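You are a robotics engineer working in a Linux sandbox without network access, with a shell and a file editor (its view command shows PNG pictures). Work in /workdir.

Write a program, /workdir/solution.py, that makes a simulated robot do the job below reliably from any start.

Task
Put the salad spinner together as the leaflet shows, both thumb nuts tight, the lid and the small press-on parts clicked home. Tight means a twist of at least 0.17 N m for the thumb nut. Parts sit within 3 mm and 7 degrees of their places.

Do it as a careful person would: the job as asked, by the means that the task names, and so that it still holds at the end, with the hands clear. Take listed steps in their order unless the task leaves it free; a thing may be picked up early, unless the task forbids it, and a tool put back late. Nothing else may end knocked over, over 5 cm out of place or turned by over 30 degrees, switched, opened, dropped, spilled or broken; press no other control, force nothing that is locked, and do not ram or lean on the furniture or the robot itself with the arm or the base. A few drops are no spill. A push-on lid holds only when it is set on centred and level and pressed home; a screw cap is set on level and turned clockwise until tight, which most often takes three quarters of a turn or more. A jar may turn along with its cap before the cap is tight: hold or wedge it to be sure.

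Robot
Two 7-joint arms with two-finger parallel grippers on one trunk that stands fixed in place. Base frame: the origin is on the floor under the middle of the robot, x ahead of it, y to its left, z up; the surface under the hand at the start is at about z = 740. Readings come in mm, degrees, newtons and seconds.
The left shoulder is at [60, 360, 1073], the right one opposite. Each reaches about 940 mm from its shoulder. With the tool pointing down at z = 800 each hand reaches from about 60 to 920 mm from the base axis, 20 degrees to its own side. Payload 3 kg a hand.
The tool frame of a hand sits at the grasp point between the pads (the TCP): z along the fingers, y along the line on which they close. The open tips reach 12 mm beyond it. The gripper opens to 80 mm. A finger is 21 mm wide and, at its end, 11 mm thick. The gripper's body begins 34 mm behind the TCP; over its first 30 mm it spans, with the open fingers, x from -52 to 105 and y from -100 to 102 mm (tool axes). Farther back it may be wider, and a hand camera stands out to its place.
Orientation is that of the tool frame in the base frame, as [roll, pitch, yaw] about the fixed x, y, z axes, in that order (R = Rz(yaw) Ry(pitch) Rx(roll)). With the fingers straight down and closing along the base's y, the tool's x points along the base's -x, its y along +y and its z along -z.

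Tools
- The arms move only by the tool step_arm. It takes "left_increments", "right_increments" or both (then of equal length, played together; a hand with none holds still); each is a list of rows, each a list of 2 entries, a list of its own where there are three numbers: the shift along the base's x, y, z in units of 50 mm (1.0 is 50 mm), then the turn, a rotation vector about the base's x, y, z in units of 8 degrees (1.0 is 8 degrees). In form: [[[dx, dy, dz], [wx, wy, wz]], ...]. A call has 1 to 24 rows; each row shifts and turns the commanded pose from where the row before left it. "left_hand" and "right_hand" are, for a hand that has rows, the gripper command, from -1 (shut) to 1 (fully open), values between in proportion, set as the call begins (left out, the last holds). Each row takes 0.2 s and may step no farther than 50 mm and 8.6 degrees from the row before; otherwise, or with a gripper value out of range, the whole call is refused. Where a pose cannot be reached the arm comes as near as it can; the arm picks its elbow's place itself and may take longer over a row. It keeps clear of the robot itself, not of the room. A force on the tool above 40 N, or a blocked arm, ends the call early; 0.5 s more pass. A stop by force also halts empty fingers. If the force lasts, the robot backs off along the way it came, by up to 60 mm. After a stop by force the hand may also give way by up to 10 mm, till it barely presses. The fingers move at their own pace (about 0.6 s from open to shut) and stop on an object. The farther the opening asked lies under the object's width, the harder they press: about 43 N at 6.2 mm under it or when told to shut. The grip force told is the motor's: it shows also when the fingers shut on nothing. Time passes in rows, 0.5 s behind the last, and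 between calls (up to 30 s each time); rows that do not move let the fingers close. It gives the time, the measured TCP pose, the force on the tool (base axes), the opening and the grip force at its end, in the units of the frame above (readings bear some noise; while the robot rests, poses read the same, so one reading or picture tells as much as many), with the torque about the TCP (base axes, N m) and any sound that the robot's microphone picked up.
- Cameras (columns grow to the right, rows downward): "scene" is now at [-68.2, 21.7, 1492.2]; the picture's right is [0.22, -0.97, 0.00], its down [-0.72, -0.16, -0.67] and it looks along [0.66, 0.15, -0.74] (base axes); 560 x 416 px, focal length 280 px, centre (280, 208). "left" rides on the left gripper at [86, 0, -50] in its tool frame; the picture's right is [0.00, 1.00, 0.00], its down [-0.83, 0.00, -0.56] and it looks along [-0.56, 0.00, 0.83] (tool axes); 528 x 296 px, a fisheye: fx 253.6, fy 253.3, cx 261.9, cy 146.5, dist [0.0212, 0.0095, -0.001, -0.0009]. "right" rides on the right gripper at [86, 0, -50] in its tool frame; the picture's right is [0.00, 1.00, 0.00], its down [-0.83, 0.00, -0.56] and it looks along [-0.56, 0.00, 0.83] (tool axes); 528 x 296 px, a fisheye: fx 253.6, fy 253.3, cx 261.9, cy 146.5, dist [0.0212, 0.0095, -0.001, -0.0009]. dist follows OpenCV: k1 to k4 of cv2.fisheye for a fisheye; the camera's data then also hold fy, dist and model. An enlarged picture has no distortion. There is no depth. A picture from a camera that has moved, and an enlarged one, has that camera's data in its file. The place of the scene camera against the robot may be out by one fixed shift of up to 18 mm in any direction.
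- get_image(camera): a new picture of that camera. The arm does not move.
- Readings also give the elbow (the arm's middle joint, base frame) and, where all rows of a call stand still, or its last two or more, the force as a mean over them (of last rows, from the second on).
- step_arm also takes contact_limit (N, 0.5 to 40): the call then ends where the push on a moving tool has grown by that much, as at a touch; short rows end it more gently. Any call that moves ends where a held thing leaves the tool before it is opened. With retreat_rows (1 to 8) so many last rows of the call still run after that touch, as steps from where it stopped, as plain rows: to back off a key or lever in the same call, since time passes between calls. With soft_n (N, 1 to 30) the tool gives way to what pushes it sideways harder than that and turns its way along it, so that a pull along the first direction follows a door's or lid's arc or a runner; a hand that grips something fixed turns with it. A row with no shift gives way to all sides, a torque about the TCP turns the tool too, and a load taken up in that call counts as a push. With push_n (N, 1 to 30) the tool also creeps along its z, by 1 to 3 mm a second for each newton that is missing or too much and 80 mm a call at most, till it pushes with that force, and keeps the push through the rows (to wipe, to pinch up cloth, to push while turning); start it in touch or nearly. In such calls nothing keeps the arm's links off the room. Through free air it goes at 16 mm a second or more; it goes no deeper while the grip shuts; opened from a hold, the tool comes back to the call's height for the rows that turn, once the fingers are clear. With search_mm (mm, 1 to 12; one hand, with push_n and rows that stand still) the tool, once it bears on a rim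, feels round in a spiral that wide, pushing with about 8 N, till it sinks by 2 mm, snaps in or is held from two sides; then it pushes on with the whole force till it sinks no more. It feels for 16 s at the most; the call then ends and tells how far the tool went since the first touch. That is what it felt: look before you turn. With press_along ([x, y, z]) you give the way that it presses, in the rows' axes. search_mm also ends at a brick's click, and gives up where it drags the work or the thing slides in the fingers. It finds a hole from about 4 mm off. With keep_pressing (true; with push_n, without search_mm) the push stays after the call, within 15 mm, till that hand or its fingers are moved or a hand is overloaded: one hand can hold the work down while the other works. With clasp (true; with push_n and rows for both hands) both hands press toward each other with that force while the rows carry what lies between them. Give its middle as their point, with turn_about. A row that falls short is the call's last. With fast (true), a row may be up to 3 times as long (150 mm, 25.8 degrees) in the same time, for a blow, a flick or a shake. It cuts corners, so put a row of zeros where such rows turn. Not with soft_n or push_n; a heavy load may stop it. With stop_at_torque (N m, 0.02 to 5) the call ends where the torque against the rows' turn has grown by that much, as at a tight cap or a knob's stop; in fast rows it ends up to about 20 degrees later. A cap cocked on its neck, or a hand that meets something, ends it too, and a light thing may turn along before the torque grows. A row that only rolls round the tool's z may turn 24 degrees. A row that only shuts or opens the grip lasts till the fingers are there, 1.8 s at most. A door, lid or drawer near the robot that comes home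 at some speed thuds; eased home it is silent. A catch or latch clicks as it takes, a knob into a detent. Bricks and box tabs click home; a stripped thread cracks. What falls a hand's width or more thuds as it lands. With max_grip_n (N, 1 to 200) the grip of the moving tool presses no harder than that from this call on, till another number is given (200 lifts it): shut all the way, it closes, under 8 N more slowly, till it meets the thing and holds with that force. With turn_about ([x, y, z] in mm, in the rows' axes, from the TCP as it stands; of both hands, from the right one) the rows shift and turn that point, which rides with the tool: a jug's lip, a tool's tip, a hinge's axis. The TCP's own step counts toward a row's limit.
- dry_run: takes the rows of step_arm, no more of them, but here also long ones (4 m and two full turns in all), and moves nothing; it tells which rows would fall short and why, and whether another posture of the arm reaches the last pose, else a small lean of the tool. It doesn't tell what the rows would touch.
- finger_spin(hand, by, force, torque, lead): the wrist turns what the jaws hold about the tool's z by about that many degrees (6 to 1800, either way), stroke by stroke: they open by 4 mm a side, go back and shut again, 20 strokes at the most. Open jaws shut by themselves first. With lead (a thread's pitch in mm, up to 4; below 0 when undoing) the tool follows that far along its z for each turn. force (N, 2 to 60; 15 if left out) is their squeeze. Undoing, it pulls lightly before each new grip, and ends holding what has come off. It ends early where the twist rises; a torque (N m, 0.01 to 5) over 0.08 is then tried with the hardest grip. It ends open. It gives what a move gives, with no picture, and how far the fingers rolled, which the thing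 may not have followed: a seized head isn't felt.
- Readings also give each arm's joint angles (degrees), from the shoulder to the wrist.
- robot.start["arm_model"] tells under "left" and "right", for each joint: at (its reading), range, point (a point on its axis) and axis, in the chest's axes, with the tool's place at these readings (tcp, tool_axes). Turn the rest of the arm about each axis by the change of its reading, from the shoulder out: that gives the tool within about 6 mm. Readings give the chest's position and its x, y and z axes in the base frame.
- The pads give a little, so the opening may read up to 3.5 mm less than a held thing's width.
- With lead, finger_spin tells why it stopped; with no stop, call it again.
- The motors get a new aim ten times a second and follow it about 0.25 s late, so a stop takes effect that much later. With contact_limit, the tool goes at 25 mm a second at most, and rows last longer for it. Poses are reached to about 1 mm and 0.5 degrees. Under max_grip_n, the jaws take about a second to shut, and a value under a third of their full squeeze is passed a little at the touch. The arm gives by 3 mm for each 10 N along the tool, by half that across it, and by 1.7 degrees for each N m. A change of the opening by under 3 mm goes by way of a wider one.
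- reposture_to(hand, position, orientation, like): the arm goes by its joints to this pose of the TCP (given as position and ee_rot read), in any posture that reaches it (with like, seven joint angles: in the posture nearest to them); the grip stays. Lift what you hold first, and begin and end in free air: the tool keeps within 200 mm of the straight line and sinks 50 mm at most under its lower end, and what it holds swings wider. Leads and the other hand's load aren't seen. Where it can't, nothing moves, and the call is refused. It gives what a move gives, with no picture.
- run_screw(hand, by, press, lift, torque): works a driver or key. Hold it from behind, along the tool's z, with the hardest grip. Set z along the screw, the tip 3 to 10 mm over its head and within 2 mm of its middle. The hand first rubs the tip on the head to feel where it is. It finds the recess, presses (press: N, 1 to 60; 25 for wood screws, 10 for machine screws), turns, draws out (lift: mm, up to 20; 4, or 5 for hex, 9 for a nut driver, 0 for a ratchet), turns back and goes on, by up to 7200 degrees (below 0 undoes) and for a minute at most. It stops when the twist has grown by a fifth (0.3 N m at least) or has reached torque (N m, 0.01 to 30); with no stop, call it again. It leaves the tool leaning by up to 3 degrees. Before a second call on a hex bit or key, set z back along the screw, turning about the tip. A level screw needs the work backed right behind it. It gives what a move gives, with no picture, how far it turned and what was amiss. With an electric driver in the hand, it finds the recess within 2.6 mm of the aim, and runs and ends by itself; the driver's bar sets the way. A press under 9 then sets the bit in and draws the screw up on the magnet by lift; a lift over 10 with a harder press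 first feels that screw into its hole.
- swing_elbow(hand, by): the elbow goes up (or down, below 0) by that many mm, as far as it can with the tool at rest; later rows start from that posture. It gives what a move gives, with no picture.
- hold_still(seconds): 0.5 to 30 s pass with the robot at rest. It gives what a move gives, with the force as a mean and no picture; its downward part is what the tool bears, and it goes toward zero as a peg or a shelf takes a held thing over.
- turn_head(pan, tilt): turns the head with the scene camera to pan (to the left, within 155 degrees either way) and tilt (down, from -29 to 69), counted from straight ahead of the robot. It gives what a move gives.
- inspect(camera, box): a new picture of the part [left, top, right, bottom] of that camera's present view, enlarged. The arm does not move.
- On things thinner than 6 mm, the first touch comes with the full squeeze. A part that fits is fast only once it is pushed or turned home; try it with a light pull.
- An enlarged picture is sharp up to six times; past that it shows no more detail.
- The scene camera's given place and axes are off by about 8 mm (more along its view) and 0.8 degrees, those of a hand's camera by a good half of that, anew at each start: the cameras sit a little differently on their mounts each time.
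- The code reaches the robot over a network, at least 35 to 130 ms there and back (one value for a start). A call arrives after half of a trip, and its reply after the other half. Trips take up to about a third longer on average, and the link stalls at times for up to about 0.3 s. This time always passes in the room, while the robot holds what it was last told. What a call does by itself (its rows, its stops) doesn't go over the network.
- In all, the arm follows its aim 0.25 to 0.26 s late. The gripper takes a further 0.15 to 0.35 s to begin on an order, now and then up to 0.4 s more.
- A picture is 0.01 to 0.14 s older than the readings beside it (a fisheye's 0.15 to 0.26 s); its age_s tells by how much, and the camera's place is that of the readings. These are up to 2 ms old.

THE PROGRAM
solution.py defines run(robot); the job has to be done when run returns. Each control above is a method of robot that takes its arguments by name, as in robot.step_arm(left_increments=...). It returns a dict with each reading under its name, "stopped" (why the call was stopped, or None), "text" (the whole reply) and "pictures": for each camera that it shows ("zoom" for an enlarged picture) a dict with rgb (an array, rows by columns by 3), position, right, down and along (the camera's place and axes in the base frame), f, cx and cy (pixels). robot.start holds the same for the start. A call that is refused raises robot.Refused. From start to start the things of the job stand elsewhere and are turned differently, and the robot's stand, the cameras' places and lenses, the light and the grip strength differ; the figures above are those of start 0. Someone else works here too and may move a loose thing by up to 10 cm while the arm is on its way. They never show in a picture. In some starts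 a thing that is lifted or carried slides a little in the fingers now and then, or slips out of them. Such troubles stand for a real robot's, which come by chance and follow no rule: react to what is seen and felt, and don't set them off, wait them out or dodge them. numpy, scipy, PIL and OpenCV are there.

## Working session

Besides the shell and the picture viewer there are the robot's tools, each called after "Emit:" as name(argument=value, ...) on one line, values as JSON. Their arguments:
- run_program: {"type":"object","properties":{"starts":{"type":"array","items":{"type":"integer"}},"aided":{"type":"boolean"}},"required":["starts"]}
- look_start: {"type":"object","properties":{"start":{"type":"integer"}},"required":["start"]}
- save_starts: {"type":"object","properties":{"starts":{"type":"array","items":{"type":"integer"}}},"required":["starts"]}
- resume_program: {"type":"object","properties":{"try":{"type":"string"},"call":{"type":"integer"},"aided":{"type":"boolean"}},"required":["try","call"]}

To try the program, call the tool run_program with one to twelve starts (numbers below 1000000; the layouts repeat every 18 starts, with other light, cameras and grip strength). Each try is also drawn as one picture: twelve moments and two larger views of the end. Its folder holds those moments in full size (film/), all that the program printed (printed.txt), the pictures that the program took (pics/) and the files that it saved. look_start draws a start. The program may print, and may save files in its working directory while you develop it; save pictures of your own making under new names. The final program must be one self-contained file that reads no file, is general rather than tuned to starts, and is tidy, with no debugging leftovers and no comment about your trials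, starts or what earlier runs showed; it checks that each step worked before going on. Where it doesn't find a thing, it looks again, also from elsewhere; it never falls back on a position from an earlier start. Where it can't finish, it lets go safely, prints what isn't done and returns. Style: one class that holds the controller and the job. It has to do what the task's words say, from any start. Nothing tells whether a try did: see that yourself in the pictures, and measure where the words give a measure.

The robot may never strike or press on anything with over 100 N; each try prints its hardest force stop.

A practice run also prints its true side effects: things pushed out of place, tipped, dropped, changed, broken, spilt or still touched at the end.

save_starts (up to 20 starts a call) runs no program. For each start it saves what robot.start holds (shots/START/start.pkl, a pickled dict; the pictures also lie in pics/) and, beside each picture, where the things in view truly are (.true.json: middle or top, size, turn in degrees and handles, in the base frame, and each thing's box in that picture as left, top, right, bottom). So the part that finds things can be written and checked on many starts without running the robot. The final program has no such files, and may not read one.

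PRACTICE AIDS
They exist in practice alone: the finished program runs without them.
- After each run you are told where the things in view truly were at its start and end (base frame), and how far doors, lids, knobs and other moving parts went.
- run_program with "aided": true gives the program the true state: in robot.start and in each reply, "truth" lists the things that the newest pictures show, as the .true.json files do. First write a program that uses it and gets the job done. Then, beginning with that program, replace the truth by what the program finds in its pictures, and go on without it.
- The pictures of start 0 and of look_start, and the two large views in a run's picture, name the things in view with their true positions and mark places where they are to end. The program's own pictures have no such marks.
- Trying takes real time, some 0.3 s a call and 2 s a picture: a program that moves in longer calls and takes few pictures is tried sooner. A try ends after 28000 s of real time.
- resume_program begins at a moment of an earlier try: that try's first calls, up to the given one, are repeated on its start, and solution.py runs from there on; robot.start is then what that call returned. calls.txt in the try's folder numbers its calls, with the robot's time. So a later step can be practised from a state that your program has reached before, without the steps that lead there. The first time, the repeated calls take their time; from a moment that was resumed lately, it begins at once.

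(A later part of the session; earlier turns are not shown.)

```bash
cd /workdir; mkdir -p v; python3 -c "
import pickle, json, numpy as np
from PIL import Image
ims=[]
for s in range(18):
    d=pickle.load(open(f'shots/{s}/start.pkl','rb'))
    ims.append(d['pictures']['scene']['rgb'])
    print('start',s,d['left_position'],d['right_position'],d['chest position'],d['head pan, tilt'])
    T={}
    for c in ['scene','left','right']:
        for t in json.load(open(f'shots/{s}/pics/000_{c}.true.json'))['things']:
            T[(t['name'],tuple(t['centre']))]=t
    for k in sorted(T):
        t=T[k]; print('   ',t['name'],t['centre'],t['size'],t['yaw'],t['tilt'],t['foot_top_z'])
for k in range(2):
    Image.fromarray(np.vstack([np.hstack(ims[k*9+i*3:k*9+i*3+3]) for i in range(3)])).save(f'v/scenes{k}.png')
"
```

```text
start 0 [471.5, 231.9, 1062.4] [571.6, -190.5, 1069.2] [0.0, 0.1, 1072.9] [12.8, 47.7]
    axle cap [455.0, -128.0, 746.0] [19.0, 19.0, 13.0] 134.0 0 [740.0, 753.0]
    brake button [821.0, -114.0, 751.0] [20.0, 20.0, 23.0] 180.0 0 [740.0, 763.0]
    drain stopper [478.0, 144.0, 751.0] [24.0, 24.0, 22.0] 56.0 0 [740.0, 762.0]
    gear cover [745.0, -64.0, 758.0] [162.0, 105.0, 28.0] -90.0 0 [744.0, 771.0]
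    gear tray [645.0, -64.0, 749.0] [260.0, 340.0, 18.0] -90.0 0 [740.0, 758.0]
    idler gear [601.0, 114.0, 745.0] [34.0, 34.0, 10.0] 67.0 0 [740.0, 750.0]
    large gear [660.0, 6.0, 768.0] [64.0, 64.0, 48.0] -90.0 0 [744.0, 792.0]
    pivot bush [653.0, -65.0, 752.0] [15.0, 15.0, 16.0] -131.0 0 [744.0, 760.0]
    small gear [623.0, -221.0, 745.0] [29.0, 28.0, 10.0] -13.0 0 [740.0, 750.0]
    spinner basket [757.0, 531.0, 792.0] [165.0, 165.0, 104.0] -91.0 0 [740.0, 844.0]
    spinner bowl [566.0, 288.0, 790.0] [188.0, 197.0, 100.0] 83.0 0 [740.0, 840.0]
    spinner crank [523.0, -245.0, 753.0] [59.0, 28.0, 27.0] 53.0 0 [740.0, 767.0]
    spinner grip [846.0, 8.0, 750.0] [21.0, 22.0, 30.0] 94.0 90 [737.0, 764.0]
    spinner lid [541.0, 525.0, 778.0] [200.0, 200.0, 76.0] 3.0 0 [740.0, 816.0]
    thumb nut [483.0, 96.0, 747.0] [21.0, 21.0, 14.0] 175.0 0 [740.0, 754.0]
    thumb nut [725.0, 136.0, 747.0] [21.0, 21.0, 14.0] -64.0 0 [740.0, 754.0]
start 1 [527.6, 272.8, 1067.4] [505.5, -134.0, 1090.2] [0.2, -0.0, 1073.1] [9.5, 45.2]
    axle cap [514.0, -94.0, 746.0] [19.0, 19.0, 13.0] 150.0 0 [740.0, 753.0]
    brake button [717.0, -230.0, 751.0] [20.0, 20.0, 23.0] -172.0 0 [740.0, 763.0]
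    drain stopper [676.0, -44.0, 755.0] [24.0, 24.0, 22.0] -165.0 0 [744.0, 766.0]
    gear cover [795.0, -64.0, 758.0] [162.0, 105.0, 28.0] -90.0 0 [744.0, 771.0]
    gear tray [695.0, -64.0, 749.0] [260.0, 340.0, 18.0] -90.0 0 [740.0, 758.0]
    idler gear [632.0, 46.0, 749.0] [34.0, 34.0, 10.0] -173.0 0 [744.0, 754.0]
    large gear [554.0, -251.0, 764.0] [64.0, 64.0, 48.0] -162.0 0 [740.0, 788.0]
    pivot bush [680.0, 39.0, 752.0] [15.0, 15.0, 16.0] 177.0 0 [744.0, 760.0]
    small gear [558.0, 147.0, 745.0] [29.0, 28.0, 10.0] -84.0 0 [740.0, 750.0]
    spinner basket [874.0, 642.0, 792.0] [165.0, 165.0, 104.0] 94.0 0 [740.0, 844.0]
    spinner bowl [725.0, 221.0, 790.0] [188.0, 197.0, 100.0] -175.0 0 [740.0, 840.0]
    spinner crank [878.0, 115.0, 753.0] [59.0, 28.0, 27.0] -13.0 0 [740.0, 767.0]
    spinner grip [644.0, -231.0, 755.0] [21.0, 22.0, 30.0] 164.0 0 [740.0, 770.0]
    spinner lid [631.0, 487.0, 778.0] [200.0, 200.0, 76.0] -72.0 0 [740.0, 816.0]
    thumb nut [498.0, -140.0, 747.0] [21.0, 21.0, 14.0] -26.0 0 [740.0, 754.0]
    thumb nut [732.0, -174.0, 751.0] [21.0, 21.0, 14.0] 138.0 0 [744.0, 758.0]
start 2 [628.5, 264.2, 1095.0] [570.6, -323.6, 1020.9] [-0.0, 0.2, 1073.0] [2.8, 45.6]
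    axle cap [513.0, 109.0, 746.0] [19.0, 19.0, 13.0] -76.0 0 [740.0, 753.0]
    brake button [800.0, 261.0, 751.0] [20.0, 20.0, 23.0] 152.0 0 [740.0, 763.0]
    drain stopper [688.0, -150.0, 755.0] [24.0, 24.0, 22.0] -13.0 0 [744.0, 766.0]
    gear cover [810.0, -89.0, 758.0] [162.0, 105.0, 28.0] -89.0 0 [744.0, 771.0]
    gear tray [710.0, -91.0, 749.0] [260.0, 340.0, 18.0] -89.0 0 [740.0, 758.0]
    idler gear [812.0, 98.0, 745.0] [34.0, 34.0, 10.0] 141.0 0 [740.0, 750.0]
    large gear [724.0, -20.0, 768.0] [64.0, 64.0, 48.0] -89.0 0 [744.0, 792.0]
    pivot bush [595.0, -95.0, 752.0] [15.0, 15.0, 16.0] -12.0 0 [744.0, 760.0]
    small gear [777.0, -299.0, 745.0] [29.0, 28.0, 10.0] -67.0 0 [740.0, 750.0]
    spinner basket [793.0, 653.0, 792.0] [165.0, 165.0, 104.0] -16.0 0 [740.0, 844.0]
    spinner bowl [645.0, 186.0, 790.0] [188.0, 197.0, 100.0] -90.0 0 [740.0, 840.0]
    spinner crank [633.0, -316.0, 753.0] [59.0, 28.0, 27.0] 133.0 0 [740.0, 767.0]
    spinner grip [578.0, -187.0, 759.0] [21.0, 22.0, 30.0] -87.0 0 [744.0, 774.0]
    spinner lid [705.0, 403.0, 778.0] [200.0, 200.0, 76.0] -91.0 0 [740.0, 816.0]
    thumb nut [505.0, -101.0, 747.0] [21.0, 21.0, 14.0] 77.0 0 [740.0, 754.0]
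    thumb nut [567.0, -259.0, 747.0] [21.0, 21.0, 14.0] 106.0 0 [740.0, 754.0]
start 3 [480.5, 67.3, 1045.7] [500.2, -326.1, 1021.8] [-0.0, -0.0, 1073.1] [7.9, 47.1]
    axle cap [546.0, -256.0, 750.0] [19.0, 19.0, 13.0] 52.0 0 [744.0, 757.0]
    brake button [714.0, -353.0, 751.0] [20.0, 20.0, 23.0] 139.0 0 [740.0, 763.0]
    drain stopper [635.0, -322.0, 755.0] [24.0, 24.0, 22.0] -172.0 0 [744.0, 766.0]
    gear cover [758.0, -211.0, 758.0] [162.0, 105.0, 28.0] -89.0 0 [744.0, 771.0]
    gear tray [658.0, -212.0, 749.0] [260.0, 340.0, 18.0] -89.0 0 [740.0, 758.0]
    idler gear [823.0, 96.0, 745.0] [34.0, 34.0, 10.0] 177.0 0 [740.0, 750.0]
    large gear [742.0, -43.0, 764.0] [64.0, 64.0, 48.0] 78.0 0 [740.0, 789.0]
    pivot bush [595.0, -133.0, 752.0] [15.0, 15.0, 16.0] 13.0 0 [744.0, 760.0]
    small gear [723.0, -422.0, 745.0] [29.0, 28.0, 10.0] 93.0 0 [740.0, 750.0]
    spinner basket [840.0, 522.0, 792.0] [165.0, 165.0, 104.0] -142.0 0 [740.0, 844.0]
    spinner bowl [590.0, 148.0, 790.0] [188.0, 197.0, 100.0] 46.0 0 [740.0, 840.0]
    spinner crank [461.0, -52.0, 753.0] [59.0, 28.0, 27.0] -66.0 0 [740.0, 767.0]
    spinner grip [593.0, -20.0, 755.0] [21.0, 22.0, 30.0] -59.0 0 [740.0, 770.0]
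    spinner lid [585.0, 425.0, 778.0] [200.0, 200.0, 76.0] -105.0 0 [740.0, 816.0]
    thumb nut [462.0, -172.0, 747.0] [21.0, 21.0, 14.0] 77.0 0 [740.0, 754.0]
    thumb nut [610.0, -422.0, 747.0] [21.0, 21.0, 14.0] 42.0 0 [740.0, 754.0]
start 4 [504.2, 178.1, 1062.0] [657.1, -222.1, 1079.4] [-0.0, 0.1, 1073.1] [10.3, 46.1]
    axle cap [663.0, -32.0, 750.0] [19.0, 19.0, 13.0] -177.0 0 [744.0, 757.0]
    brake button [507.0, -130.0, 755.0] [20.0, 20.0, 23.0] 90.0 0 [744.0, 767.0]
    drain stopper [662.0, -310.0, 751.0] [24.0, 24.0, 22.0] 20.0 0 [740.0, 762.0]
    gear cover [745.0, -114.0, 758.0] [162.0, 105.0, 28.0] -90.0 0 [744.0, 771.0]
    gear tray [645.0, -114.0, 749.0] [260.0, 340.0, 18.0] -90.0 0 [740.0, 758.0]
    idler gear [607.0, -301.0, 745.0] [34.0, 34.0, 10.0] 139.0 0 [740.0, 750.0]
    large gear [532.0, 280.0, 764.0] [64.0, 64.0, 48.0] -124.0 0 [740.0, 788.0]
    pivot bush [623.0, -35.0, 752.0] [15.0, 15.0, 16.0] -3.0 0 [744.0, 760.0]
    small gear [550.0, -39.0, 749.0] [29.0, 28.0, 10.0] -173.0 0 [744.0, 754.0]
    spinner basket [846.0, 476.0, 792.0] [165.0, 165.0, 104.0] 8.0 0 [740.0, 844.0]
    spinner bowl [710.0, 198.0, 790.0] [188.0, 197.0, 100.0] 175.0 0 [740.0, 840.0]
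    spinner crank [505.0, 75.0, 753.0] [59.0, 28.0, 27.0] -112.0 0 [740.0, 767.0]
    spinner grip [514.0, -184.0, 759.0] [21.0, 22.0, 30.0] 65.0 0 [744.0, 774.0]
    spinner lid [615.0, 449.0, 778.0] [200.0, 200.0, 76.0] -94.0 0 [740.0, 816.0]
    thumb nut [616.0, 29.0, 747.0] [21.0, 21.0, 14.0] -9.0 0 [740.0, 754.0]
    thumb nut [621.0, -152.0, 751.0] [21.0, 21.0, 14.0] 21.0 0 [744.0, 758.0]
start 5 [470.3, 293.2, 1108.0] [585.1, -253.0, 1072.8] [-0.1, 0.1, 1073.0] [16.0, 45.9]
    axle cap [567.0, 221.0, 746.0] [19.0, 19.0, 13.0] 178.0 0 [740.0, 753.0]
    brake button [540.0, 8.0, 755.0] [20.0, 20.0, 23.0] -144.0 0 [744.0, 767.0]
    drain stopper [700.0, -210.0, 751.0] [24.0, 24.0, 22.0] -48.0 0 [740.0, 762.0]
    gear cover [745.0, -14.0, 758.0] [162.0, 105.0, 28.0] -90.0 0 [744.0, 771.0]
    gear tray [645.0, -14.0, 749.0] [260.0, 340.0, 18.0] -90.0 0 [740.0, 758.0]
    idler gear [499.0, -106.0, 749.0] [34.0, 34.0, 10.0] 119.0 0 [744.0, 754.0]
    large gear [660.0, 56.0, 768.0] [64.0, 64.0, 48.0] -90.0 0 [744.0, 792.0]
    pivot bush [608.0, 305.0, 748.0] [15.0, 15.0, 16.0] -163.0 0 [740.0, 756.0]
    small gear [554.0, 144.0, 745.0] [29.0, 28.0, 10.0] 12.0 0 [740.0, 750.0]
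    spinner basket [812.0, 621.0, 792.0] [165.0, 165.0, 104.0] -28.0 0 [740.0, 844.0]
    spinner bowl [754.0, 299.0, 790.0] [188.0, 197.0, 100.0] 4.0 0 [740.0, 840.0]
    spinner crank [610.0, -177.0, 753.0] [59.0, 28.0, 27.0] -164.0 0 [740.0, 767.0]
    spinner grip [547.0, 95.0, 759.0] [21.0, 22.0, 30.0] 42.0 0 [744.0, 774.0]
    spinner lid [566.0, 540.0, 778.0] [200.0, 200.0, 76.0] -82.0 0 [740.0, 816.0]
    thumb nut [575.0, -252.0, 747.0] [21.0, 21.0, 14.0] -130.0 0 [740.0, 754.0]
    thumb nut [759.0, 153.0, 747.0] [21.0, 21.0, 14.0] -135.0 0 [740.0, 754.0]
start 6 [548.9, 244.5, 1063.4] [550.7, -194.9, 1093.7] [-0.1, 0.1, 1073.0] [9.9, 47.7]
    axle cap [516.0, -67.0, 750.0] [19.0, 19.0, 13.0] 107.0 0 [744.0, 757.0]
    brake button [462.0, 29.0, 751.0] [20.0, 20.0, 23.0] 52.0 0 [740.0, 763.0]
    drain stopper [521.0, -250.0, 751.0] [24.0, 24.0, 22.0] -83.0 0 [740.0, 762.0]
    gear cover [745.0, -64.0, 758.0] [162.0, 105.0, 28.0] -90.0 0 [744.0, 771.0]
    gear tray [645.0, -64.0, 749.0] [260.0, 340.0, 18.0] -90.0 0 [740.0, 758.0]
    idler gear [625.0, -15.0, 749.0] [34.0, 34.0, 10.0] -89.0 0 [744.0, 754.0]
    large gear [615.0, -262.0, 764.0] [64.0, 64.0, 48.0] 167.0 0 [740.0, 788.0]
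    pivot bush [744.0, 162.0, 748.0] [15.0, 15.0, 16.0] -112.0 0 [740.0, 756.0]
    small gear [456.0, 255.0, 745.0] [29.0, 28.0, 10.0] 37.0 0 [740.0, 750.0]
    spinner basket [815.0, 575.0, 792.0] [165.0, 165.0, 104.0] -79.0 0 [740.0, 844.0]
    spinner bowl [595.0, 236.0, 790.0] [188.0, 197.0, 100.0] -90.0 0 [740.0, 840.0]
    spinner crank [847.0, 62.0, 753.0] [59.0, 28.0, 27.0] -127.0 0 [740.0, 767.0]
    spinner grip [508.0, 92.0, 755.0] [21.0, 22.0, 30.0] -82.0 0 [740.0, 770.0]
    spinner lid [585.0, 471.0, 778.0] [200.0, 200.0, 76.0] -175.0 0 [740.0, 816.0]
    thumb nut [606.0, 111.0, 747.0] [21.0, 21.0, 14.0] -78.0 0 [740.0, 754.0]
    thumb nut [733.0, -176.0, 751.0] [21.0, 21.0, 14.0] 92.0 0 [744.0, 758.0]
start 7 [514.4, 301.5, 1099.1] [539.1, -265.6, 1038.9] [-0.1, -0.0, 1073.0] [17.9, 46.7]
    axle cap [584.0, 102.0, 746.0] [19.0, 19.0, 13.0] 64.0 0 [740.0, 753.0]
    brake button [531.0, 117.0, 751.0] [20.0, 20.0, 23.0] 90.0 0 [740.0, 763.0]
    drain stopper [592.0, -116.0, 755.0] [24.0, 24.0, 22.0] -138.0 0 [744.0, 766.0]
    gear cover [795.0, -72.0, 758.0] [162.0, 105.0, 28.0] -91.0 0 [744.0, 771.0]
    gear tray [695.0, -69.0, 749.0] [260.0, 340.0, 18.0] -91.0 0 [740.0, 758.0]
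    idler gear [688.0, 36.0, 749.0] [34.0, 34.0, 10.0] -13.0 0 [744.0, 754.0]
    large gear [828.0, 248.0, 764.0] [64.0, 64.0, 48.0] -78.0 0 [740.0, 788.0]
    pivot bush [507.0, -103.0, 748.0] [15.0, 15.0, 16.0] -21.0 0 [740.0, 756.0]
    small gear [636.0, 95.0, 745.0] [29.0, 28.0, 10.0] 68.0 0 [740.0, 750.0]
    spinner basket [882.0, 593.0, 792.0] [165.0, 165.0, 104.0] 150.0 0 [740.0, 844.0]
    spinner bowl [666.0, 236.0, 790.0] [188.0, 197.0, 100.0] -91.0 0 [740.0, 840.0]
    spinner crank [833.0, 156.0, 753.0] [59.0, 28.0, 27.0] -130.0 0 [740.0, 767.0]
    spinner grip [700.0, -105.0, 759.0] [21.0, 22.0, 30.0] 150.0 0 [744.0, 774.0]
    spinner lid [581.0, 517.0, 778.0] [200.0, 200.0, 76.0] -135.0 0 [740.0, 816.0]
    thumb nut [597.0, -246.0, 747.0] [21.0, 21.0, 14.0] 7.0 0 [740.0, 754.0]
    thumb nut [611.0, 49.0, 751.0] [21.0, 21.0, 14.0] 91.0 0 [744.0, 758.0]
start 8 [642.5, 264.8, 1063.6] [481.1, -229.5, 1090.6] [-0.0, 0.1, 1073.0] [8.8, 47.2]
    axle cap [702.0, -382.0, 746.0] [19.0, 19.0, 13.0] -112.0 0 [740.0, 753.0]
    brake button [468.0, -42.0, 751.0] [20.0, 20.0, 23.0] 31.0 0 [740.0, 763.0]
    drain stopper [581.0, -313.0, 751.0] [24.0, 24.0, 22.0] 9.0 58 [732.0, 770.0]
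    gear cover [745.0, -164.0, 758.0] [162.0, 105.0, 28.0] -90.0 0 [744.0, 771.0]
    gear tray [645.0, -164.0, 749.0] [260.0, 340.0, 18.0] -90.0 0 [740.0, 758.0]
    idler gear [652.0, -259.0, 749.0] [34.0, 34.0, 10.0] -141.0 0 [744.0, 754.0]
    large gear [744.0, 159.0, 764.0] [64.0, 64.0, 48.0] -147.0 0 [740.0, 788.0]
    pivot bush [464.0, -139.0, 748.0] [15.0, 15.0, 16.0] 109.0 0 [740.0, 756.0]
    small gear [536.0, -5.0, 745.0] [29.0, 28.0, 10.0] -116.0 0 [740.0, 750.0]
    spinner basket [816.0, 558.0, 792.0] [165.0, 165.0, 104.0] 148.0 0 [740.0, 844.0]
    spinner bowl [570.0, 177.0, 790.0] [188.0, 197.0, 100.0] -94.0 0 [740.0, 840.0]
    spinner crank [814.0, 61.0, 753.0] [59.0, 28.0, 27.0] 118.0 0 [740.0, 767.0]
    spinner grip [840.0, -79.0, 755.0] [21.0, 22.0, 30.0] 78.0 0 [740.0, 770.0]
    spinner lid [575.0, 447.0, 778.0] [200.0, 200.0, 76.0] -4.0 0 [740.0, 816.0]
    thumb nut [549.0, -375.0, 747.0] [21.0, 21.0, 14.0] 100.0 0 [740.0, 754.0]
    thumb nut [746.0, 82.0, 747.0] [21.0, 21.0, 14.0] -123.0 0 [740.0, 754.0]
start 9 [527.7, 260.9, 1088.8] [525.7, -148.3, 1084.9] [-0.1, 0.1, 1073.1] [15.2, 49.3]
    axle cap [509.0, -105.0, 750.0] [19.0, 19.0, 13.0] -177.0 0 [744.0, 757.0]
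    brake button [462.0, -177.0, 751.0] [20.0, 20.0, 23.0] -175.0 0 [740.0, 763.0]
    drain stopper [703.0, 122.0, 751.0] [24.0, 24.0, 22.0] 40.0 0 [740.0, 762.0]
    gear cover [745.0, -64.0, 758.0] [162.0, 105.0, 28.0] -90.0 0 [744.0, 771.0]
    gear tray [645.0, -64.0, 749.0] [260.0, 340.0, 18.0] -90.0 0 [740.0, 758.0]
    idler gear [512.0, 114.0, 745.0] [34.0, 34.0, 10.0] 116.0 0 [740.0, 750.0]
    large gear [820.0, 224.0, 764.0] [64.0, 64.0, 48.0] 60.0 0 [740.0, 788.0]
    pivot bush [647.0, 109.0, 748.0] [15.0, 15.0, 16.0] -77.0 0 [740.0, 756.0]
    small gear [741.0, -238.0, 745.0] [29.0, 28.0, 10.0] -170.0 0 [740.0, 750.0]
    spinner basket [835.0, 613.0, 792.0] [165.0, 165.0, 104.0] -85.0 0 [740.0, 844.0]
    spinner bowl [594.0, 254.0, 790.0] [188.0, 197.0, 100.0] -92.0 0 [740.0, 840.0]
    spinner crank [641.0, -131.0, 757.0] [59.0, 28.0, 27.0] -113.0 0 [744.0, 771.0]
    spinner grip [857.0, 84.0, 755.0] [21.0, 22.0, 30.0] -152.0 0 [740.0, 770.0]
    spinner lid [599.0, 503.0, 778.0] [200.0, 200.0, 76.0] -105.0 0 [740.0, 816.0]
    thumb nut [538.0, -240.0, 747.0] [21.0, 21.0, 14.0] -10.0 0 [740.0, 754.0]
    thumb nut [735.0, 237.0, 747.0] [21.0, 21.0, 14.0] -80.0 0 [740.0, 754.0]
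start 10 [502.5, 189.6, 1052.5] [543.2, -211.7, 1107.3] [-0.1, -0.1, 1073.0] [9.8, 49.5]
    axle cap [625.0, -329.0, 746.0] [19.0, 19.0, 13.0] 7.0 0 [740.0, 753.0]
    brake button [719.0, -56.0, 755.0] [20.0, 20.0, 23.0] 16.0 0 [744.0, 767.0]
    drain stopper [453.0, -330.0, 751.0] [24.0, 24.0, 22.0] -132.0 0 [740.0, 762.0]
    gear cover [695.0, -164.0, 758.0] [162.0, 105.0, 28.0] -90.0 0 [744.0, 771.0]
    gear tray [595.0, -164.0, 749.0] [260.0, 340.0, 18.0] -90.0 0 [740.0, 758.0]
    idler gear [795.0, -3.0, 745.0] [34.0, 34.0, 10.0] 57.0 0 [740.0, 750.0]
    large gear [763.0, 97.0, 764.0] [64.0, 64.0, 48.0] 75.0 0 [740.0, 788.0]
    pivot bush [416.0, -276.0, 748.0] [15.0, 15.0, 16.0] -129.0 0 [740.0, 756.0]
    small gear [421.0, 119.0, 745.0] [29.0, 28.0, 10.0] 179.0 0 [740.0, 750.0]
    spinner basket [769.0, 541.0, 792.0] [165.0, 165.0, 104.0] 170.0 0 [740.0, 844.0]
    spinner bowl [600.0, 138.0, 790.0] [188.0, 197.0, 100.0] 176.0 0 [740.0, 840.0]
    spinner crank [795.0, -115.0, 753.0] [59.0, 28.0, 27.0] -120.0 0 [740.0, 767.0]
    spinner grip [631.0, -275.0, 759.0] [21.0, 22.0, 30.0] -173.0 0 [744.0, 774.0]
    spinner lid [499.0, 447.0, 778.0] [200.0, 200.0, 76.0] 162.0 0 [740.0, 816.0]
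    thumb nut [413.0, -118.0, 747.0] [21.0, 21.0, 14.0] -129.0 0 [740.0, 754.0]
    thumb nut [544.0, -72.0, 751.0] [21.0, 21.0, 14.0] 120.0 0 [744.0, 758.0]
start 11 [561.5, 341.0, 1069.8] [623.3, -243.9, 1008.0] [0.0, 0.1, 1072.9] [10.8, 47.5]
    axle cap [473.0, -268.0, 746.0] [19.0, 19.0, 13.0] -130.0 0 [740.0, 753.0]
    brake button [788.0, -154.0, 751.0] [20.0, 20.0, 23.0] 114.0 0 [740.0, 763.0]
    drain stopper [664.0, -231.0, 755.0] [24.0, 24.0, 22.0] 9.0 0 [744.0, 766.0]
    gear cover [695.0, -114.0, 758.0] [162.0, 105.0, 28.0] -90.0 0 [744.0, 771.0]
    gear tray [595.0, -114.0, 749.0] [260.0, 340.0, 18.0] -90.0 0 [740.0, 758.0]
    idler gear [434.0, 173.0, 745.0] [34.0, 34.0, 10.0] -96.0 0 [740.0, 750.0]
    large gear [805.0, -32.0, 764.0] [64.0, 64.0, 48.0] -165.0 0 [740.0, 788.0]
    pivot bush [509.0, -178.0, 752.0] [15.0, 15.0, 16.0] -166.0 0 [744.0, 760.0]
    small gear [434.0, 237.0, 745.0] [29.0, 28.0, 10.0] -46.0 0 [740.0, 750.0]
    spinner basket [784.0, 561.0, 792.0] [165.0, 165.0, 104.0] 80.0 0 [740.0, 844.0]
    spinner bowl [677.0, 218.0, 790.0] [188.0, 197.0, 100.0] 3.0 0 [740.0, 840.0]
    spinner crank [425.0, 100.0, 753.0] [59.0, 28.0, 27.0] 174.0 0 [740.0, 767.0]
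    spinner grip [587.0, -282.0, 755.0] [21.0, 22.0, 30.0] 16.0 0 [740.0, 770.0]
    spinner lid [532.0, 480.0, 778.0] [200.0, 200.0, 76.0] 22.0 0 [740.0, 816.0]
    thumb nut [409.0, -119.0, 747.0] [21.0, 21.0, 14.0] 90.0 0 [740.0, 754.0]
    thumb nut [617.0, -142.0, 751.0] [21.0, 21.0, 14.0] -163.0 0 [744.0, 758.0]
start 12 [497.6, 291.3, 1103.1] [648.8, -183.9, 1014.0] [0.1, 0.0, 1072.9] [10.0, 48.3]
    axle cap [523.0, -47.0, 750.0] [19.0, 19.0, 13.0] 154.0 0 [744.0, 757.0]
    brake button [500.0, -334.0, 751.0] [20.0, 20.0, 23.0] 72.0 0 [740.0, 763.0]
    drain stopper [715.0, 111.0, 751.0] [24.0, 24.0, 22.0] 19.0 0 [740.0, 762.0]
    gear cover [745.0, -114.0, 758.0] [162.0, 105.0, 28.0] -90.0 0 [744.0, 771.0]
    gear tray [645.0, -114.0, 749.0] [260.0, 340.0, 18.0] -90.0 0 [740.0, 758.0]
    idler gear [780.0, 55.0, 745.0] [34.0, 34.0, 10.0] -95.0 0 [740.0, 750.0]
    large gear [757.0, -320.0, 764.0] [64.0, 64.0, 48.0] 23.0 0 [740.0, 788.0]
    pivot bush [552.0, 42.0, 748.0] [15.0, 15.0, 16.0] 1.0 0 [740.0, 756.0]
    small gear [624.0, -104.0, 749.0] [29.0, 28.0, 10.0] 179.0 0 [744.0, 754.0]
    spinner basket [823.0, 555.0, 792.0] [165.0, 165.0, 104.0] -100.0 0 [740.0, 844.0]
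    spinner bowl [576.0, 221.0, 790.0] [188.0, 197.0, 100.0] -96.0 0 [740.0, 840.0]
    spinner crank [764.0, 166.0, 753.0] [59.0, 28.0, 27.0] -93.0 0 [740.0, 767.0]
    spinner grip [644.0, -160.0, 759.0] [21.0, 22.0, 30.0] 52.0 0 [744.0, 774.0]
    spinner lid [606.0, 492.0, 778.0] [200.0, 200.0, 76.0] -94.0 0 [740.0, 816.0]
    thumb nut [452.0, -177.0, 747.0] [21.0, 21.0, 14.0] -73.0 0 [740.0, 754.0]
    thumb nut [836.0, 32.0, 747.0] [21.0, 21.0, 14.0] 88.0 0 [740.0, 754.0]
start 13 [447.4, 341.2, 1076.6] [580.6, -65.8, 1048.8] [0.1, -0.2, 1073.0] [11.2, 51.8]
    axle cap [458.0, -54.0, 746.0] [19.0, 19.0, 13.0] 144.0 0 [740.0, 753.0]
    brake button [571.0, -211.0, 751.0] [20.0, 20.0, 23.0] -153.0 0 [740.0, 763.0]
    drain stopper [664.0, 162.0, 751.0] [24.0, 24.0, 22.0] -2.0 0 [740.0, 762.0]
    gear cover [745.0, -14.0, 758.0] [162.0, 105.0, 28.0] -90.0 0 [744.0, 771.0]
    gear tray [645.0, -14.0, 749.0] [260.0, 340.0, 18.0] -90.0 0 [740.0, 758.0]
    idler gear [646.0, 51.0, 749.0] [34.0, 34.0, 10.0] -174.0 0 [744.0, 754.0]
    large gear [804.0, 183.0, 764.0] [64.0, 64.0, 48.0] 76.0 0 [740.0, 788.0]
    pivot bush [605.0, -163.0, 748.0] [15.0, 15.0, 16.0] 7.0 0 [740.0, 756.0]
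    small gear [643.0, -34.0, 749.0] [29.0, 28.0, 10.0] 88.0 0 [744.0, 754.0]
    spinner basket [775.0, 627.0, 792.0] [165.0, 165.0, 104.0] 7.0 0 [740.0, 844.0]
    spinner bowl [574.0, 295.0, 790.0] [188.0, 197.0, 100.0] -97.0 0 [740.0, 840.0]
    spinner crank [783.0, 312.0, 753.0] [59.0, 28.0, 27.0] -36.0 0 [740.0, 767.0]
    spinner grip [640.0, 90.0, 759.0] [21.0, 22.0, 30.0] 37.0 0 [744.0, 774.0]
    spinner lid [552.0, 540.0, 778.0] [200.0, 200.0, 76.0] 90.0 0 [740.0, 816.0]
    thumb nut [548.0, 141.0, 747.0] [21.0, 21.0, 14.0] -84.0 0 [740.0, 754.0]
    thumb nut [713.0, 230.0, 747.0] [21.0, 21.0, 14.0] -6.0 0 [740.0, 754.0]
start 14 [569.4, 225.5, 1052.8] [515.9, -269.4, 1094.6] [-0.1, 0.1, 1073.0] [5.8, 47.5]
    axle cap [464.0, -237.0, 746.0] [19.0, 19.0, 13.0] 89.0 0 [740.0, 753.0]
    brake button [572.0, -4.0, 751.0] [20.0, 20.0, 23.0] -64.0 0 [740.0, 763.0]
    drain stopper [499.0, -137.0, 755.0] [24.0, 24.0, 22.0] -13.0 0 [744.0, 766.0]
    gear cover [745.0, -164.0, 758.0] [162.0, 105.0, 28.0] -90.0 0 [744.0, 771.0]
    gear tray [645.0, -164.0, 749.0] [260.0, 340.0, 18.0] -90.0 0 [740.0, 758.0]
    idler gear [642.0, -1.0, 745.0] [34.0, 34.0, 10.0] -131.0 0 [740.0, 750.0]
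    large gear [631.0, -144.0, 768.0] [64.0, 64.0, 48.0] 41.0 0 [744.0, 792.0]
    pivot bush [792.0, 100.0, 748.0] [15.0, 15.0, 16.0] -165.0 0 [740.0, 756.0]
    small gear [474.0, 94.0, 745.0] [29.0, 28.0, 10.0] 68.0 0 [740.0, 750.0]
    spinner basket [837.0, 514.0, 792.0] [165.0, 165.0, 104.0] 86.0 0 [740.0, 844.0]
    spinner bowl [654.0, 146.0, 790.0] [188.0, 197.0, 100.0] 173.0 0 [740.0, 840.0]
    spinner crank [515.0, -353.0, 753.0] [59.0, 28.0, 27.0] 79.0 0 [740.0, 767.0]
    spinner grip [827.0, -147.0, 755.0] [21.0, 22.0, 30.0] 1.0 0 [740.0, 770.0]
    spinner lid [585.0, 416.0, 778.0] [200.0, 200.0, 76.0] -106.0 0 [740.0, 816.0]
    thumb nut [545.0, -127.0, 751.0] [21.0, 21.0, 14.0] 61.0 0 [744.0, 758.0]
    thumb nut [706.0, -357.0, 747.0] [21.0, 21.0, 14.0] -124.0 0 [740.0, 754.0]
start 15 [603.9, 297.5, 1048.6] [518.1, -182.1, 1058.6] [0.1, 0.0, 1073.1] [12.4, 46.2]
    axle cap [672.0, -109.0, 750.0] [19.0, 19.0, 13.0] -24.0 0 [744.0, 757.0]
    brake button [499.0, 22.0, 751.0] [20.0, 20.0, 23.0] 66.0 0 [740.0, 763.0]
    drain stopper [688.0, 125.0, 751.0] [24.0, 24.0, 22.0] 160.0 0 [740.0, 762.0]
    gear cover [795.0, -64.0, 758.0] [162.0, 105.0, 28.0] -90.0 0 [744.0, 771.0]
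    gear tray [695.0, -64.0, 749.0] [260.0, 340.0, 18.0] -90.0 0 [740.0, 758.0]
    idler gear [581.0, -151.0, 749.0] [34.0, 34.0, 10.0] -70.0 0 [744.0, 754.0]
    large gear [710.0, 6.0, 768.0] [64.0, 64.0, 48.0] -90.0 0 [744.0, 792.0]
    pivot bush [612.0, -79.0, 752.0] [15.0, 15.0, 16.0] -75.0 0 [744.0, 760.0]
    small gear [673.0, -173.0, 749.0] [29.0, 28.0, 10.0] -118.0 0 [744.0, 754.0]
    spinner basket [879.0, 642.0, 792.0] [165.0, 165.0, 104.0] 171.0 0 [740.0, 844.0]
    spinner bowl [665.0, 255.0, 790.0] [188.0, 197.0, 100.0] -89.0 0 [740.0, 840.0]
    spinner crank [877.0, 309.0, 753.0] [59.0, 28.0, 27.0] 62.0 0 [740.0, 767.0]
    spinner grip [852.0, 136.0, 755.0] [21.0, 22.0, 30.0] -80.0 0 [740.0, 770.0]
    spinner lid [630.0, 483.0, 778.0] [200.0, 200.0, 76.0] -99.0 0 [740.0, 816.0]
    thumb nut [598.0, -221.0, 747.0] [21.0, 21.0, 14.0] 49.0 0 [740.0, 754.0]
    thumb nut [689.0, -68.0, 751.0] [21.0, 21.0, 14.0] -81.0 0 [744.0, 758.0]
start 16 [482.0, 206.6, 1046.5] [543.7, -204.1, 1044.2] [-0.0, 0.1, 1073.0] [11.9, 49.0]
    axle cap [784.0, -122.0, 746.0] [19.0, 19.0, 13.0] -134.0 0 [740.0, 753.0]
    brake button [658.0, 31.0, 751.0] [20.0, 20.0, 23.0] 16.0 0 [740.0, 763.0]
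    drain stopper [404.0, -150.0, 755.0] [24.0, 24.0, 22.0] 76.0 0 [744.0, 766.0]
    gear cover [645.0, -164.0, 758.0] [162.0, 105.0, 28.0] -90.0 0 [744.0, 771.0]
    gear tray [545.0, -164.0, 749.0] [260.0, 340.0, 18.0] -90.0 0 [740.0, 758.0]
    idler gear [542.0, -326.0, 745.0] [34.0, 34.0, 10.0] 100.0 0 [740.0, 750.0]
    large gear [560.0, -94.0, 768.0] [64.0, 64.0, 48.0] -90.0 0 [744.0, 792.0]
    pivot bush [664.0, 125.0, 748.0] [15.0, 15.0, 16.0] 70.0 0 [740.0, 756.0]
    small gear [743.0, 134.0, 745.0] [29.0, 28.0, 10.0] 46.0 0 [740.0, 750.0]
    spinner basket [703.0, 288.0, 792.0] [165.0, 165.0, 104.0] -87.0 0 [740.0, 844.0]
    spinner bowl [495.0, 136.0, 790.0] [188.0, 197.0, 100.0] -90.0 0 [740.0, 840.0]
    spinner crank [748.0, 10.0, 753.0] [59.0, 28.0, 27.0] -20.0 0 [740.0, 767.0]
    spinner grip [649.0, -363.0, 755.0] [21.0, 22.0, 30.0] 100.0 0 [740.0, 770.0]
    spinner lid [497.0, 443.0, 778.0] [200.0, 200.0, 76.0] -91.0 0 [740.0, 816.0]
    thumb nut [364.0, 70.0, 747.0] [21.0, 21.0, 14.0] -52.0 0 [740.0, 754.0]
    thumb nut [831.0, -121.0, 747.0] [21.0, 21.0, 14.0] -10.0 0 [740.0, 754.0]
start 17 [612.2, 333.9, 1096.3] [516.3, -146.7, 1087.5] [-0.0, 0.0, 1073.2] [8.5, 47.3]
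    axle cap [455.0, 194.0, 746.0] [19.0, 19.0, 13.0] 134.0 0 [740.0, 753.0]
    brake button [465.0, 34.0, 751.0] [20.0, 20.0, 23.0] -18.0 0 [740.0, 763.0]
    drain stopper [571.0, -132.0, 755.0] [24.0, 24.0, 22.0] 0.0 0 [744.0, 766.0]
    gear cover [753.0, 16.0, 758.0] [162.0, 105.0, 28.0] -96.0 0 [744.0, 771.0]
    gear tray [645.0, -14.0, 749.0] [260.0, 340.0, 18.0] -90.0 0 [740.0, 758.0]
    idler gear [531.0, 27.0, 749.0] [34.0, 34.0, 10.0] 52.0 0 [744.0, 754.0]
    large gear [821.0, 358.0, 764.0] [64.0, 64.0, 48.0] -7.0 0 [740.0, 788.0]
    pivot bush [524.0, -78.0, 752.0] [15.0, 15.0, 16.0] 87.0 0 [744.0, 760.0]
    small gear [648.0, -96.0, 749.0] [29.0, 28.0, 10.0] -135.0 0 [744.0, 754.0]
    spinner basket [846.0, 701.0, 792.0] [165.0, 165.0, 104.0] 54.0 0 [740.0, 844.0]
    spinner bowl [625.0, 275.0, 790.0] [188.0, 197.0, 100.0] -125.0 0 [740.0, 840.0]
    spinner crank [625.0, 24.0, 757.0] [59.0, 28.0, 27.0] 71.0 0 [744.0, 771.0]
    spinner grip [704.0, -104.0, 759.0] [21.0, 22.0, 30.0] -63.0 0 [744.0, 774.0]
    spinner lid [573.0, 620.0, 778.0] [200.0, 200.0, 76.0] 81.0 0 [740.0, 816.0]
    thumb nut [452.0, 119.0, 747.0] [21.0, 21.0, 14.0] -142.0 0 [740.0, 754.0]
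    thumb nut [519.0, -178.0, 747.0] [21.0, 21.0, 14.0] 174.0 0 [740.0, 754.0]
```

View /workdir/v/scenes0.png

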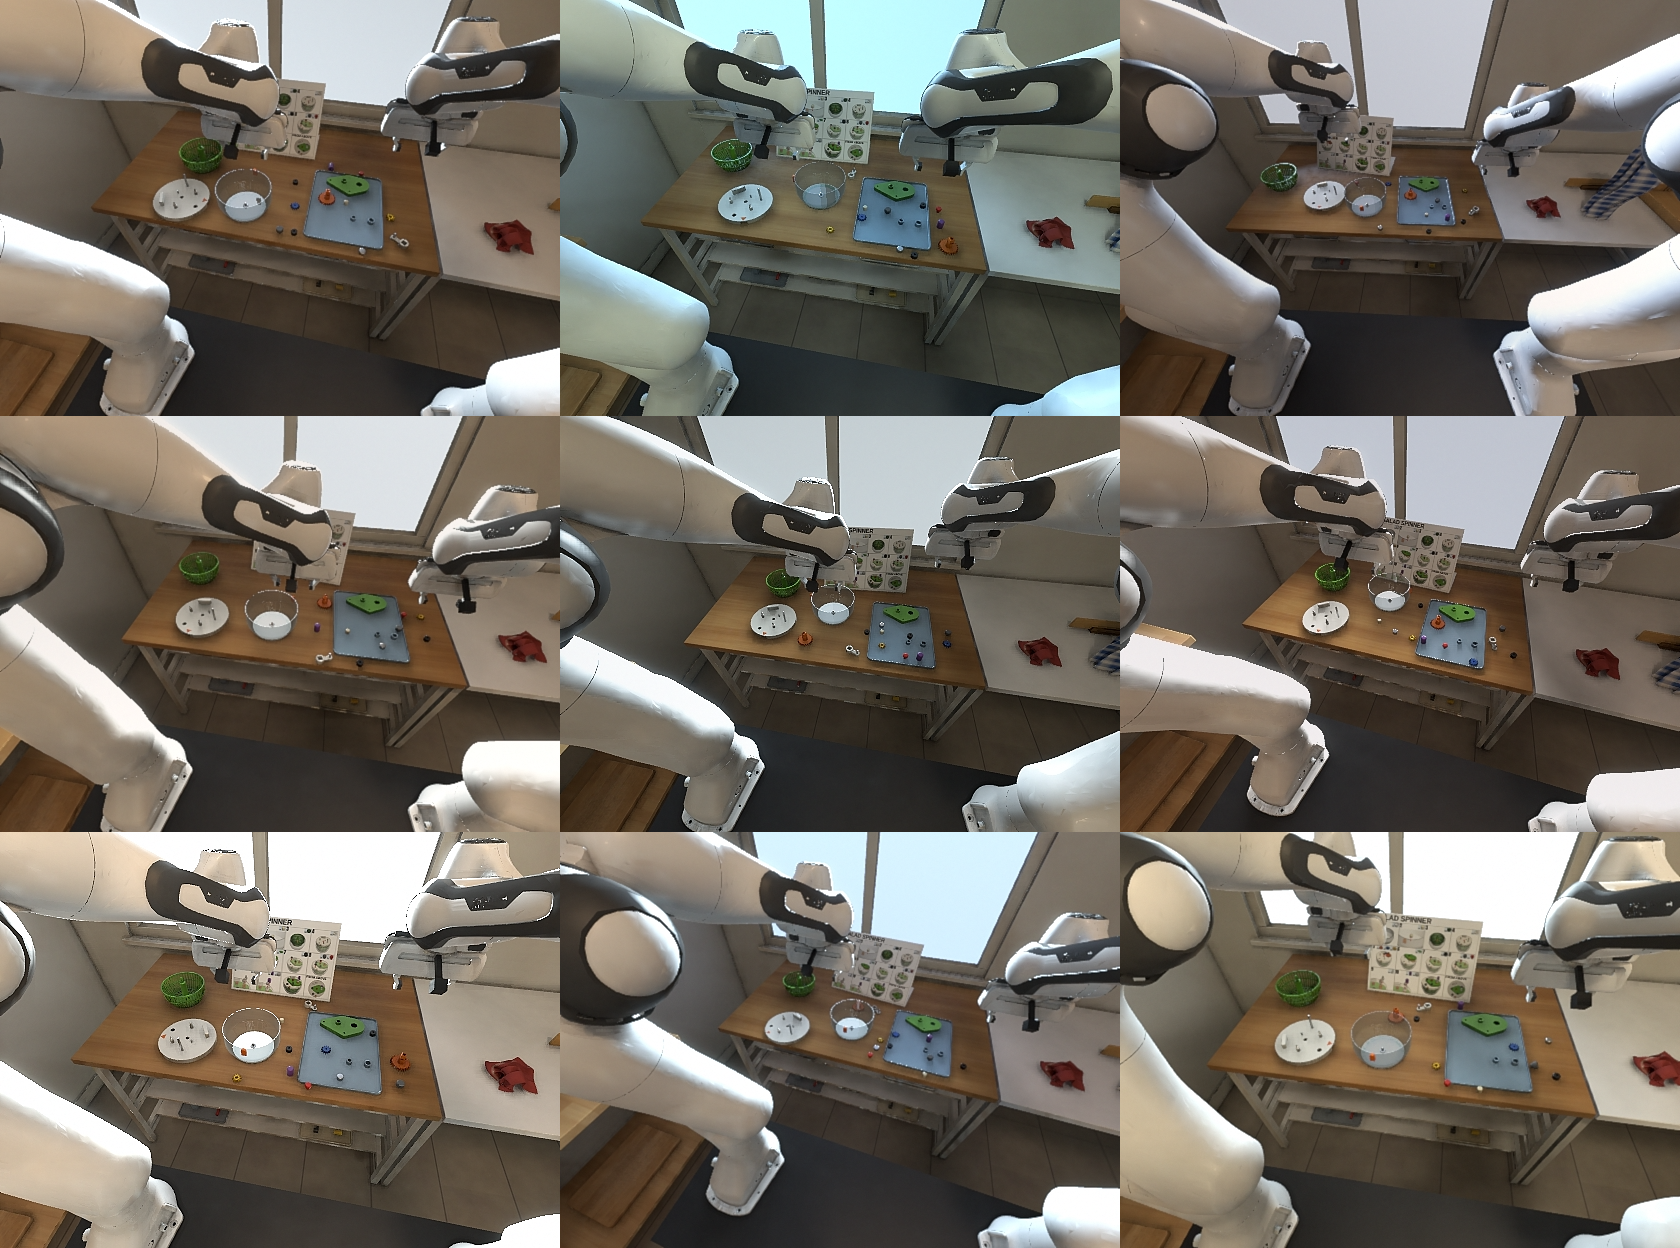

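View /workdir/v/scenes1.png

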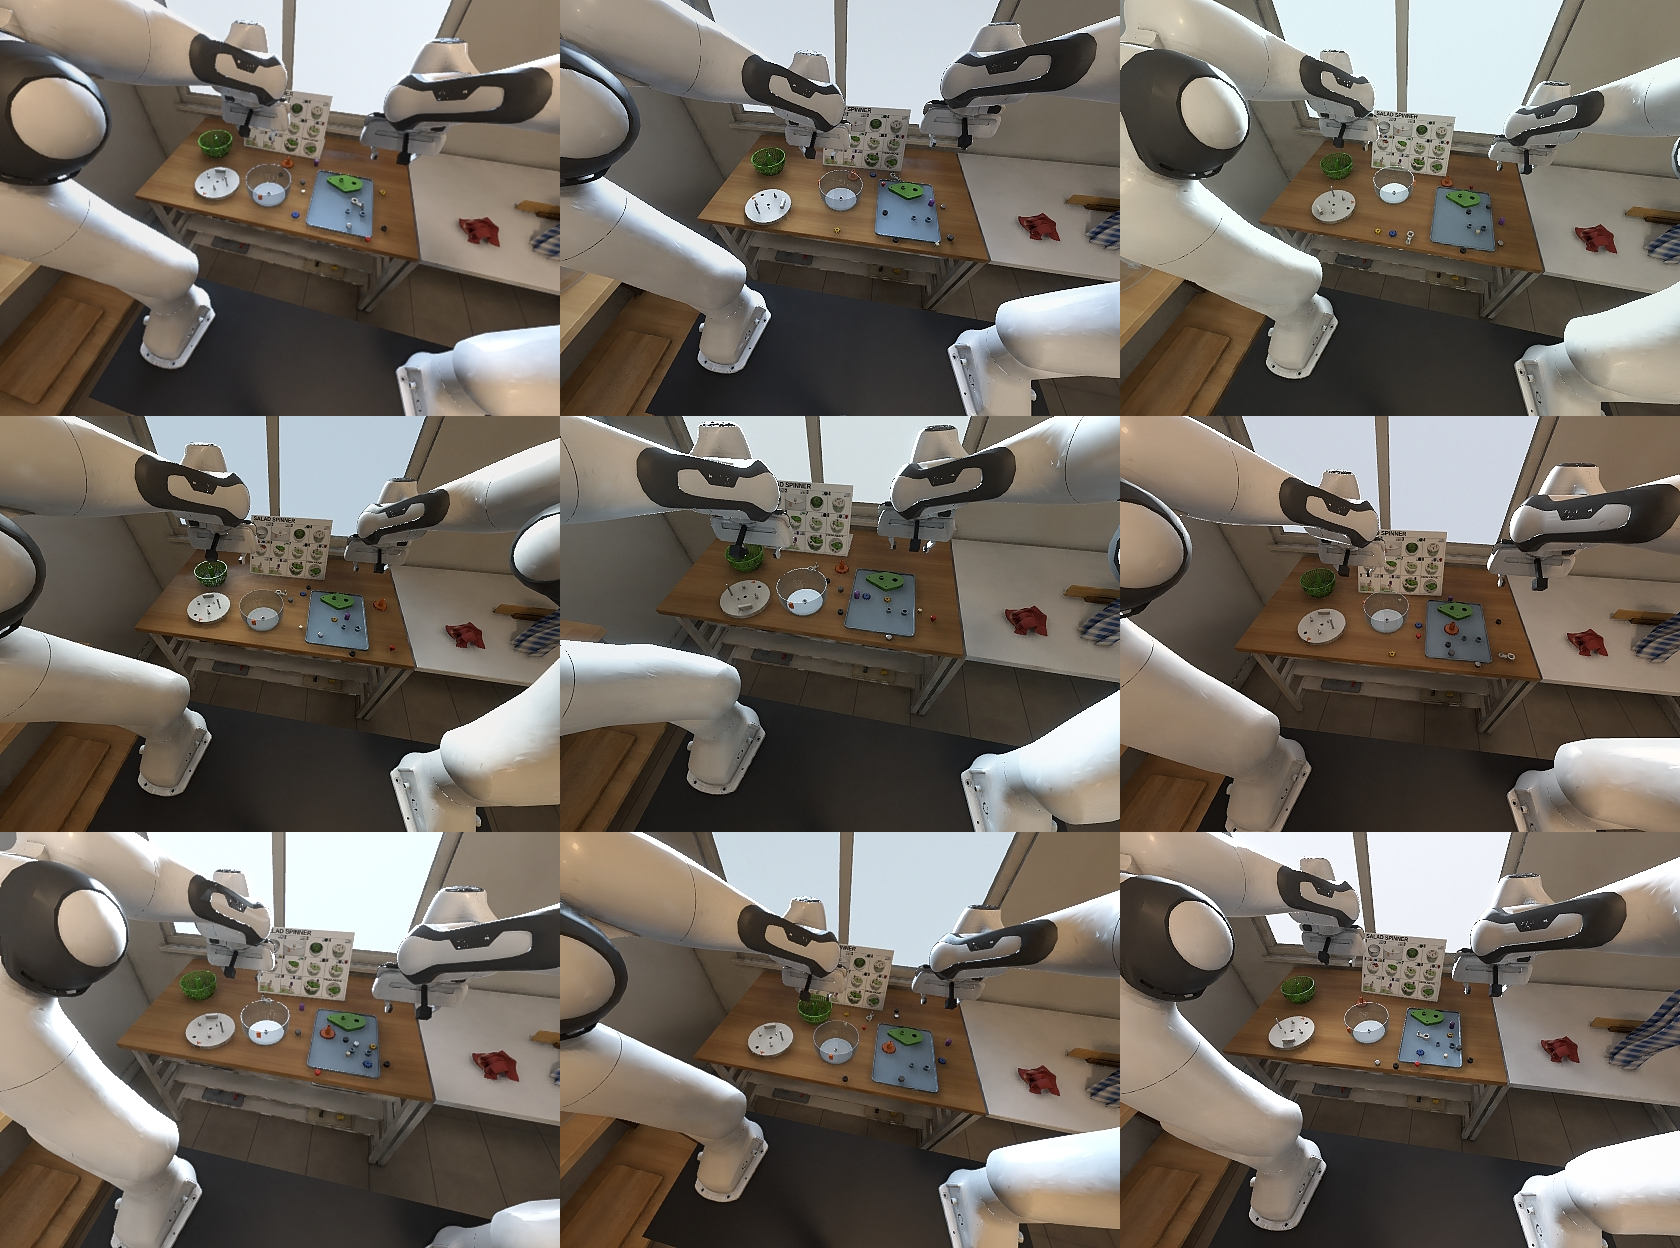

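```bash
cd /workdir; mkdir -p dev; cat > dev/base.py <<'EOF'
import numpy as np, cv2, pickle, time
from scipy.spatial.transform import Rotation as Rot
from PIL import Image

def down(yaw, tilt=0.0):
    """fingers down; yaw = heading of tool x axis (camera side). tilt about tool y"""
    return Rot.from_euler('z', yaw, degrees=True) * Rot.from_euler('x', 180, degrees=True) * Rot.from_euler('y', tilt, degrees=True)

class Dev:
    def __init__(s, robot):
        s.r = robot; s.last = robot.start; s.n = 0
        s.cmd = {h: s.pose(h) for h in ('left', 'right')}
        s.log = []
    def pose(s, h):
        return np.array(s.last[h + '_position'], float), Rot.from_euler('xyz', s.last[h + '_ee_rot'], degrees=True)
    def rows(s, h, p, R, step=45., turn=8.):
        p0, R0 = s.cmd[h]
        d = np.array(p, float) - p0; w = (R * R0.inv()).as_rotvec(degrees=True)
        n = int(max(1, np.ceil(np.linalg.norm(d) / step), np.ceil(np.linalg.norm(w) / turn)))
        return [[list(d / n / 50), list(w / n / 8)]] * n
    def move(s, h, p=None, R=None, grip=None, step=45., turn=8., show=False, **kw):
        p = s.cmd[h][0] if p is None else np.array(p, float); R = s.cmd[h][1] if R is None else R
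        rows = s.rows(h, p, R, step, turn)
        for i in range(0, len(rows), 24):
            a = {h + '_increments': rows[i:i + 24]}
            if grip is not None: a[h + '_hand'] = grip
            s.last = s.r.step_arm(**a, **kw)
            if s.last['stopped']: break
        s.cmd[h] = (p, R) if not s.last['stopped'] else s.pose(h)
        if show: print(s.last['text'])
        else: s.brief(h)
        return s.last
    def brief(s, h, tag=''):
        L = s.last
        print(tag, h, 't', L['clock'], L[h + '_position'], L[h + '_ee_rot'], 'F', L[h + '_force'], 'M', L[h + '_moment'], 'w', L[h + '_gripper_width'], L[h + '_finger_force'], 'stop', L['stopped'], {k: L[k] for k in L if 'sound' in k})
    def save(s, name, rep, key):
        pic = dict(rep['pictures'][key]); pic['truth'] = rep.get('truth')
        pic['state'] = {k: v for k, v in s.last.items() if k not in ('pictures', 'text', 'truth', 'arm_model')}
        Image.fromarray(pic['rgb']).save(name + '.png'); pickle.dump(pic, open(name + '.pkl', 'wb'))
        return pic
    def shot(s, cam, name):
        return s.save(name, s.r.get_image(camera=cam), cam)
    def zoom(s, cam, box, name):
        return s.save(name, s.r.inspect(camera=cam, box=[int(b) for b in box]), 'zoom')
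EOF
cat dev/base.py > solution.py; cat >> solution.py <<'EOF'
def run(robot):
    d = Dev(robot)
    print([m for m in dir(robot) if not m.startswith('_')])
    d.move('left', [450, 520, 1100], down(180), show=True)
    print({k: (v if k != 'pictures' else list(v)) for k, v in d.last.items() if k != 'text'})
    d.shot('scene', 'a_scene')
    p = d.zoom('scene', [220, 70, 340, 165], 'a_leaf')
    print({k: (v if k != 'rgb' else v.shape) for k, v in p.items() if k not in ('truth','state')})
    print(robot.get_image(camera='left')['text'])
    d.move('left', [760, 200, 960], down(0, 0), show=True)
    d.shot('left', 'a_left')
EOF
```

```text
(no output)
```

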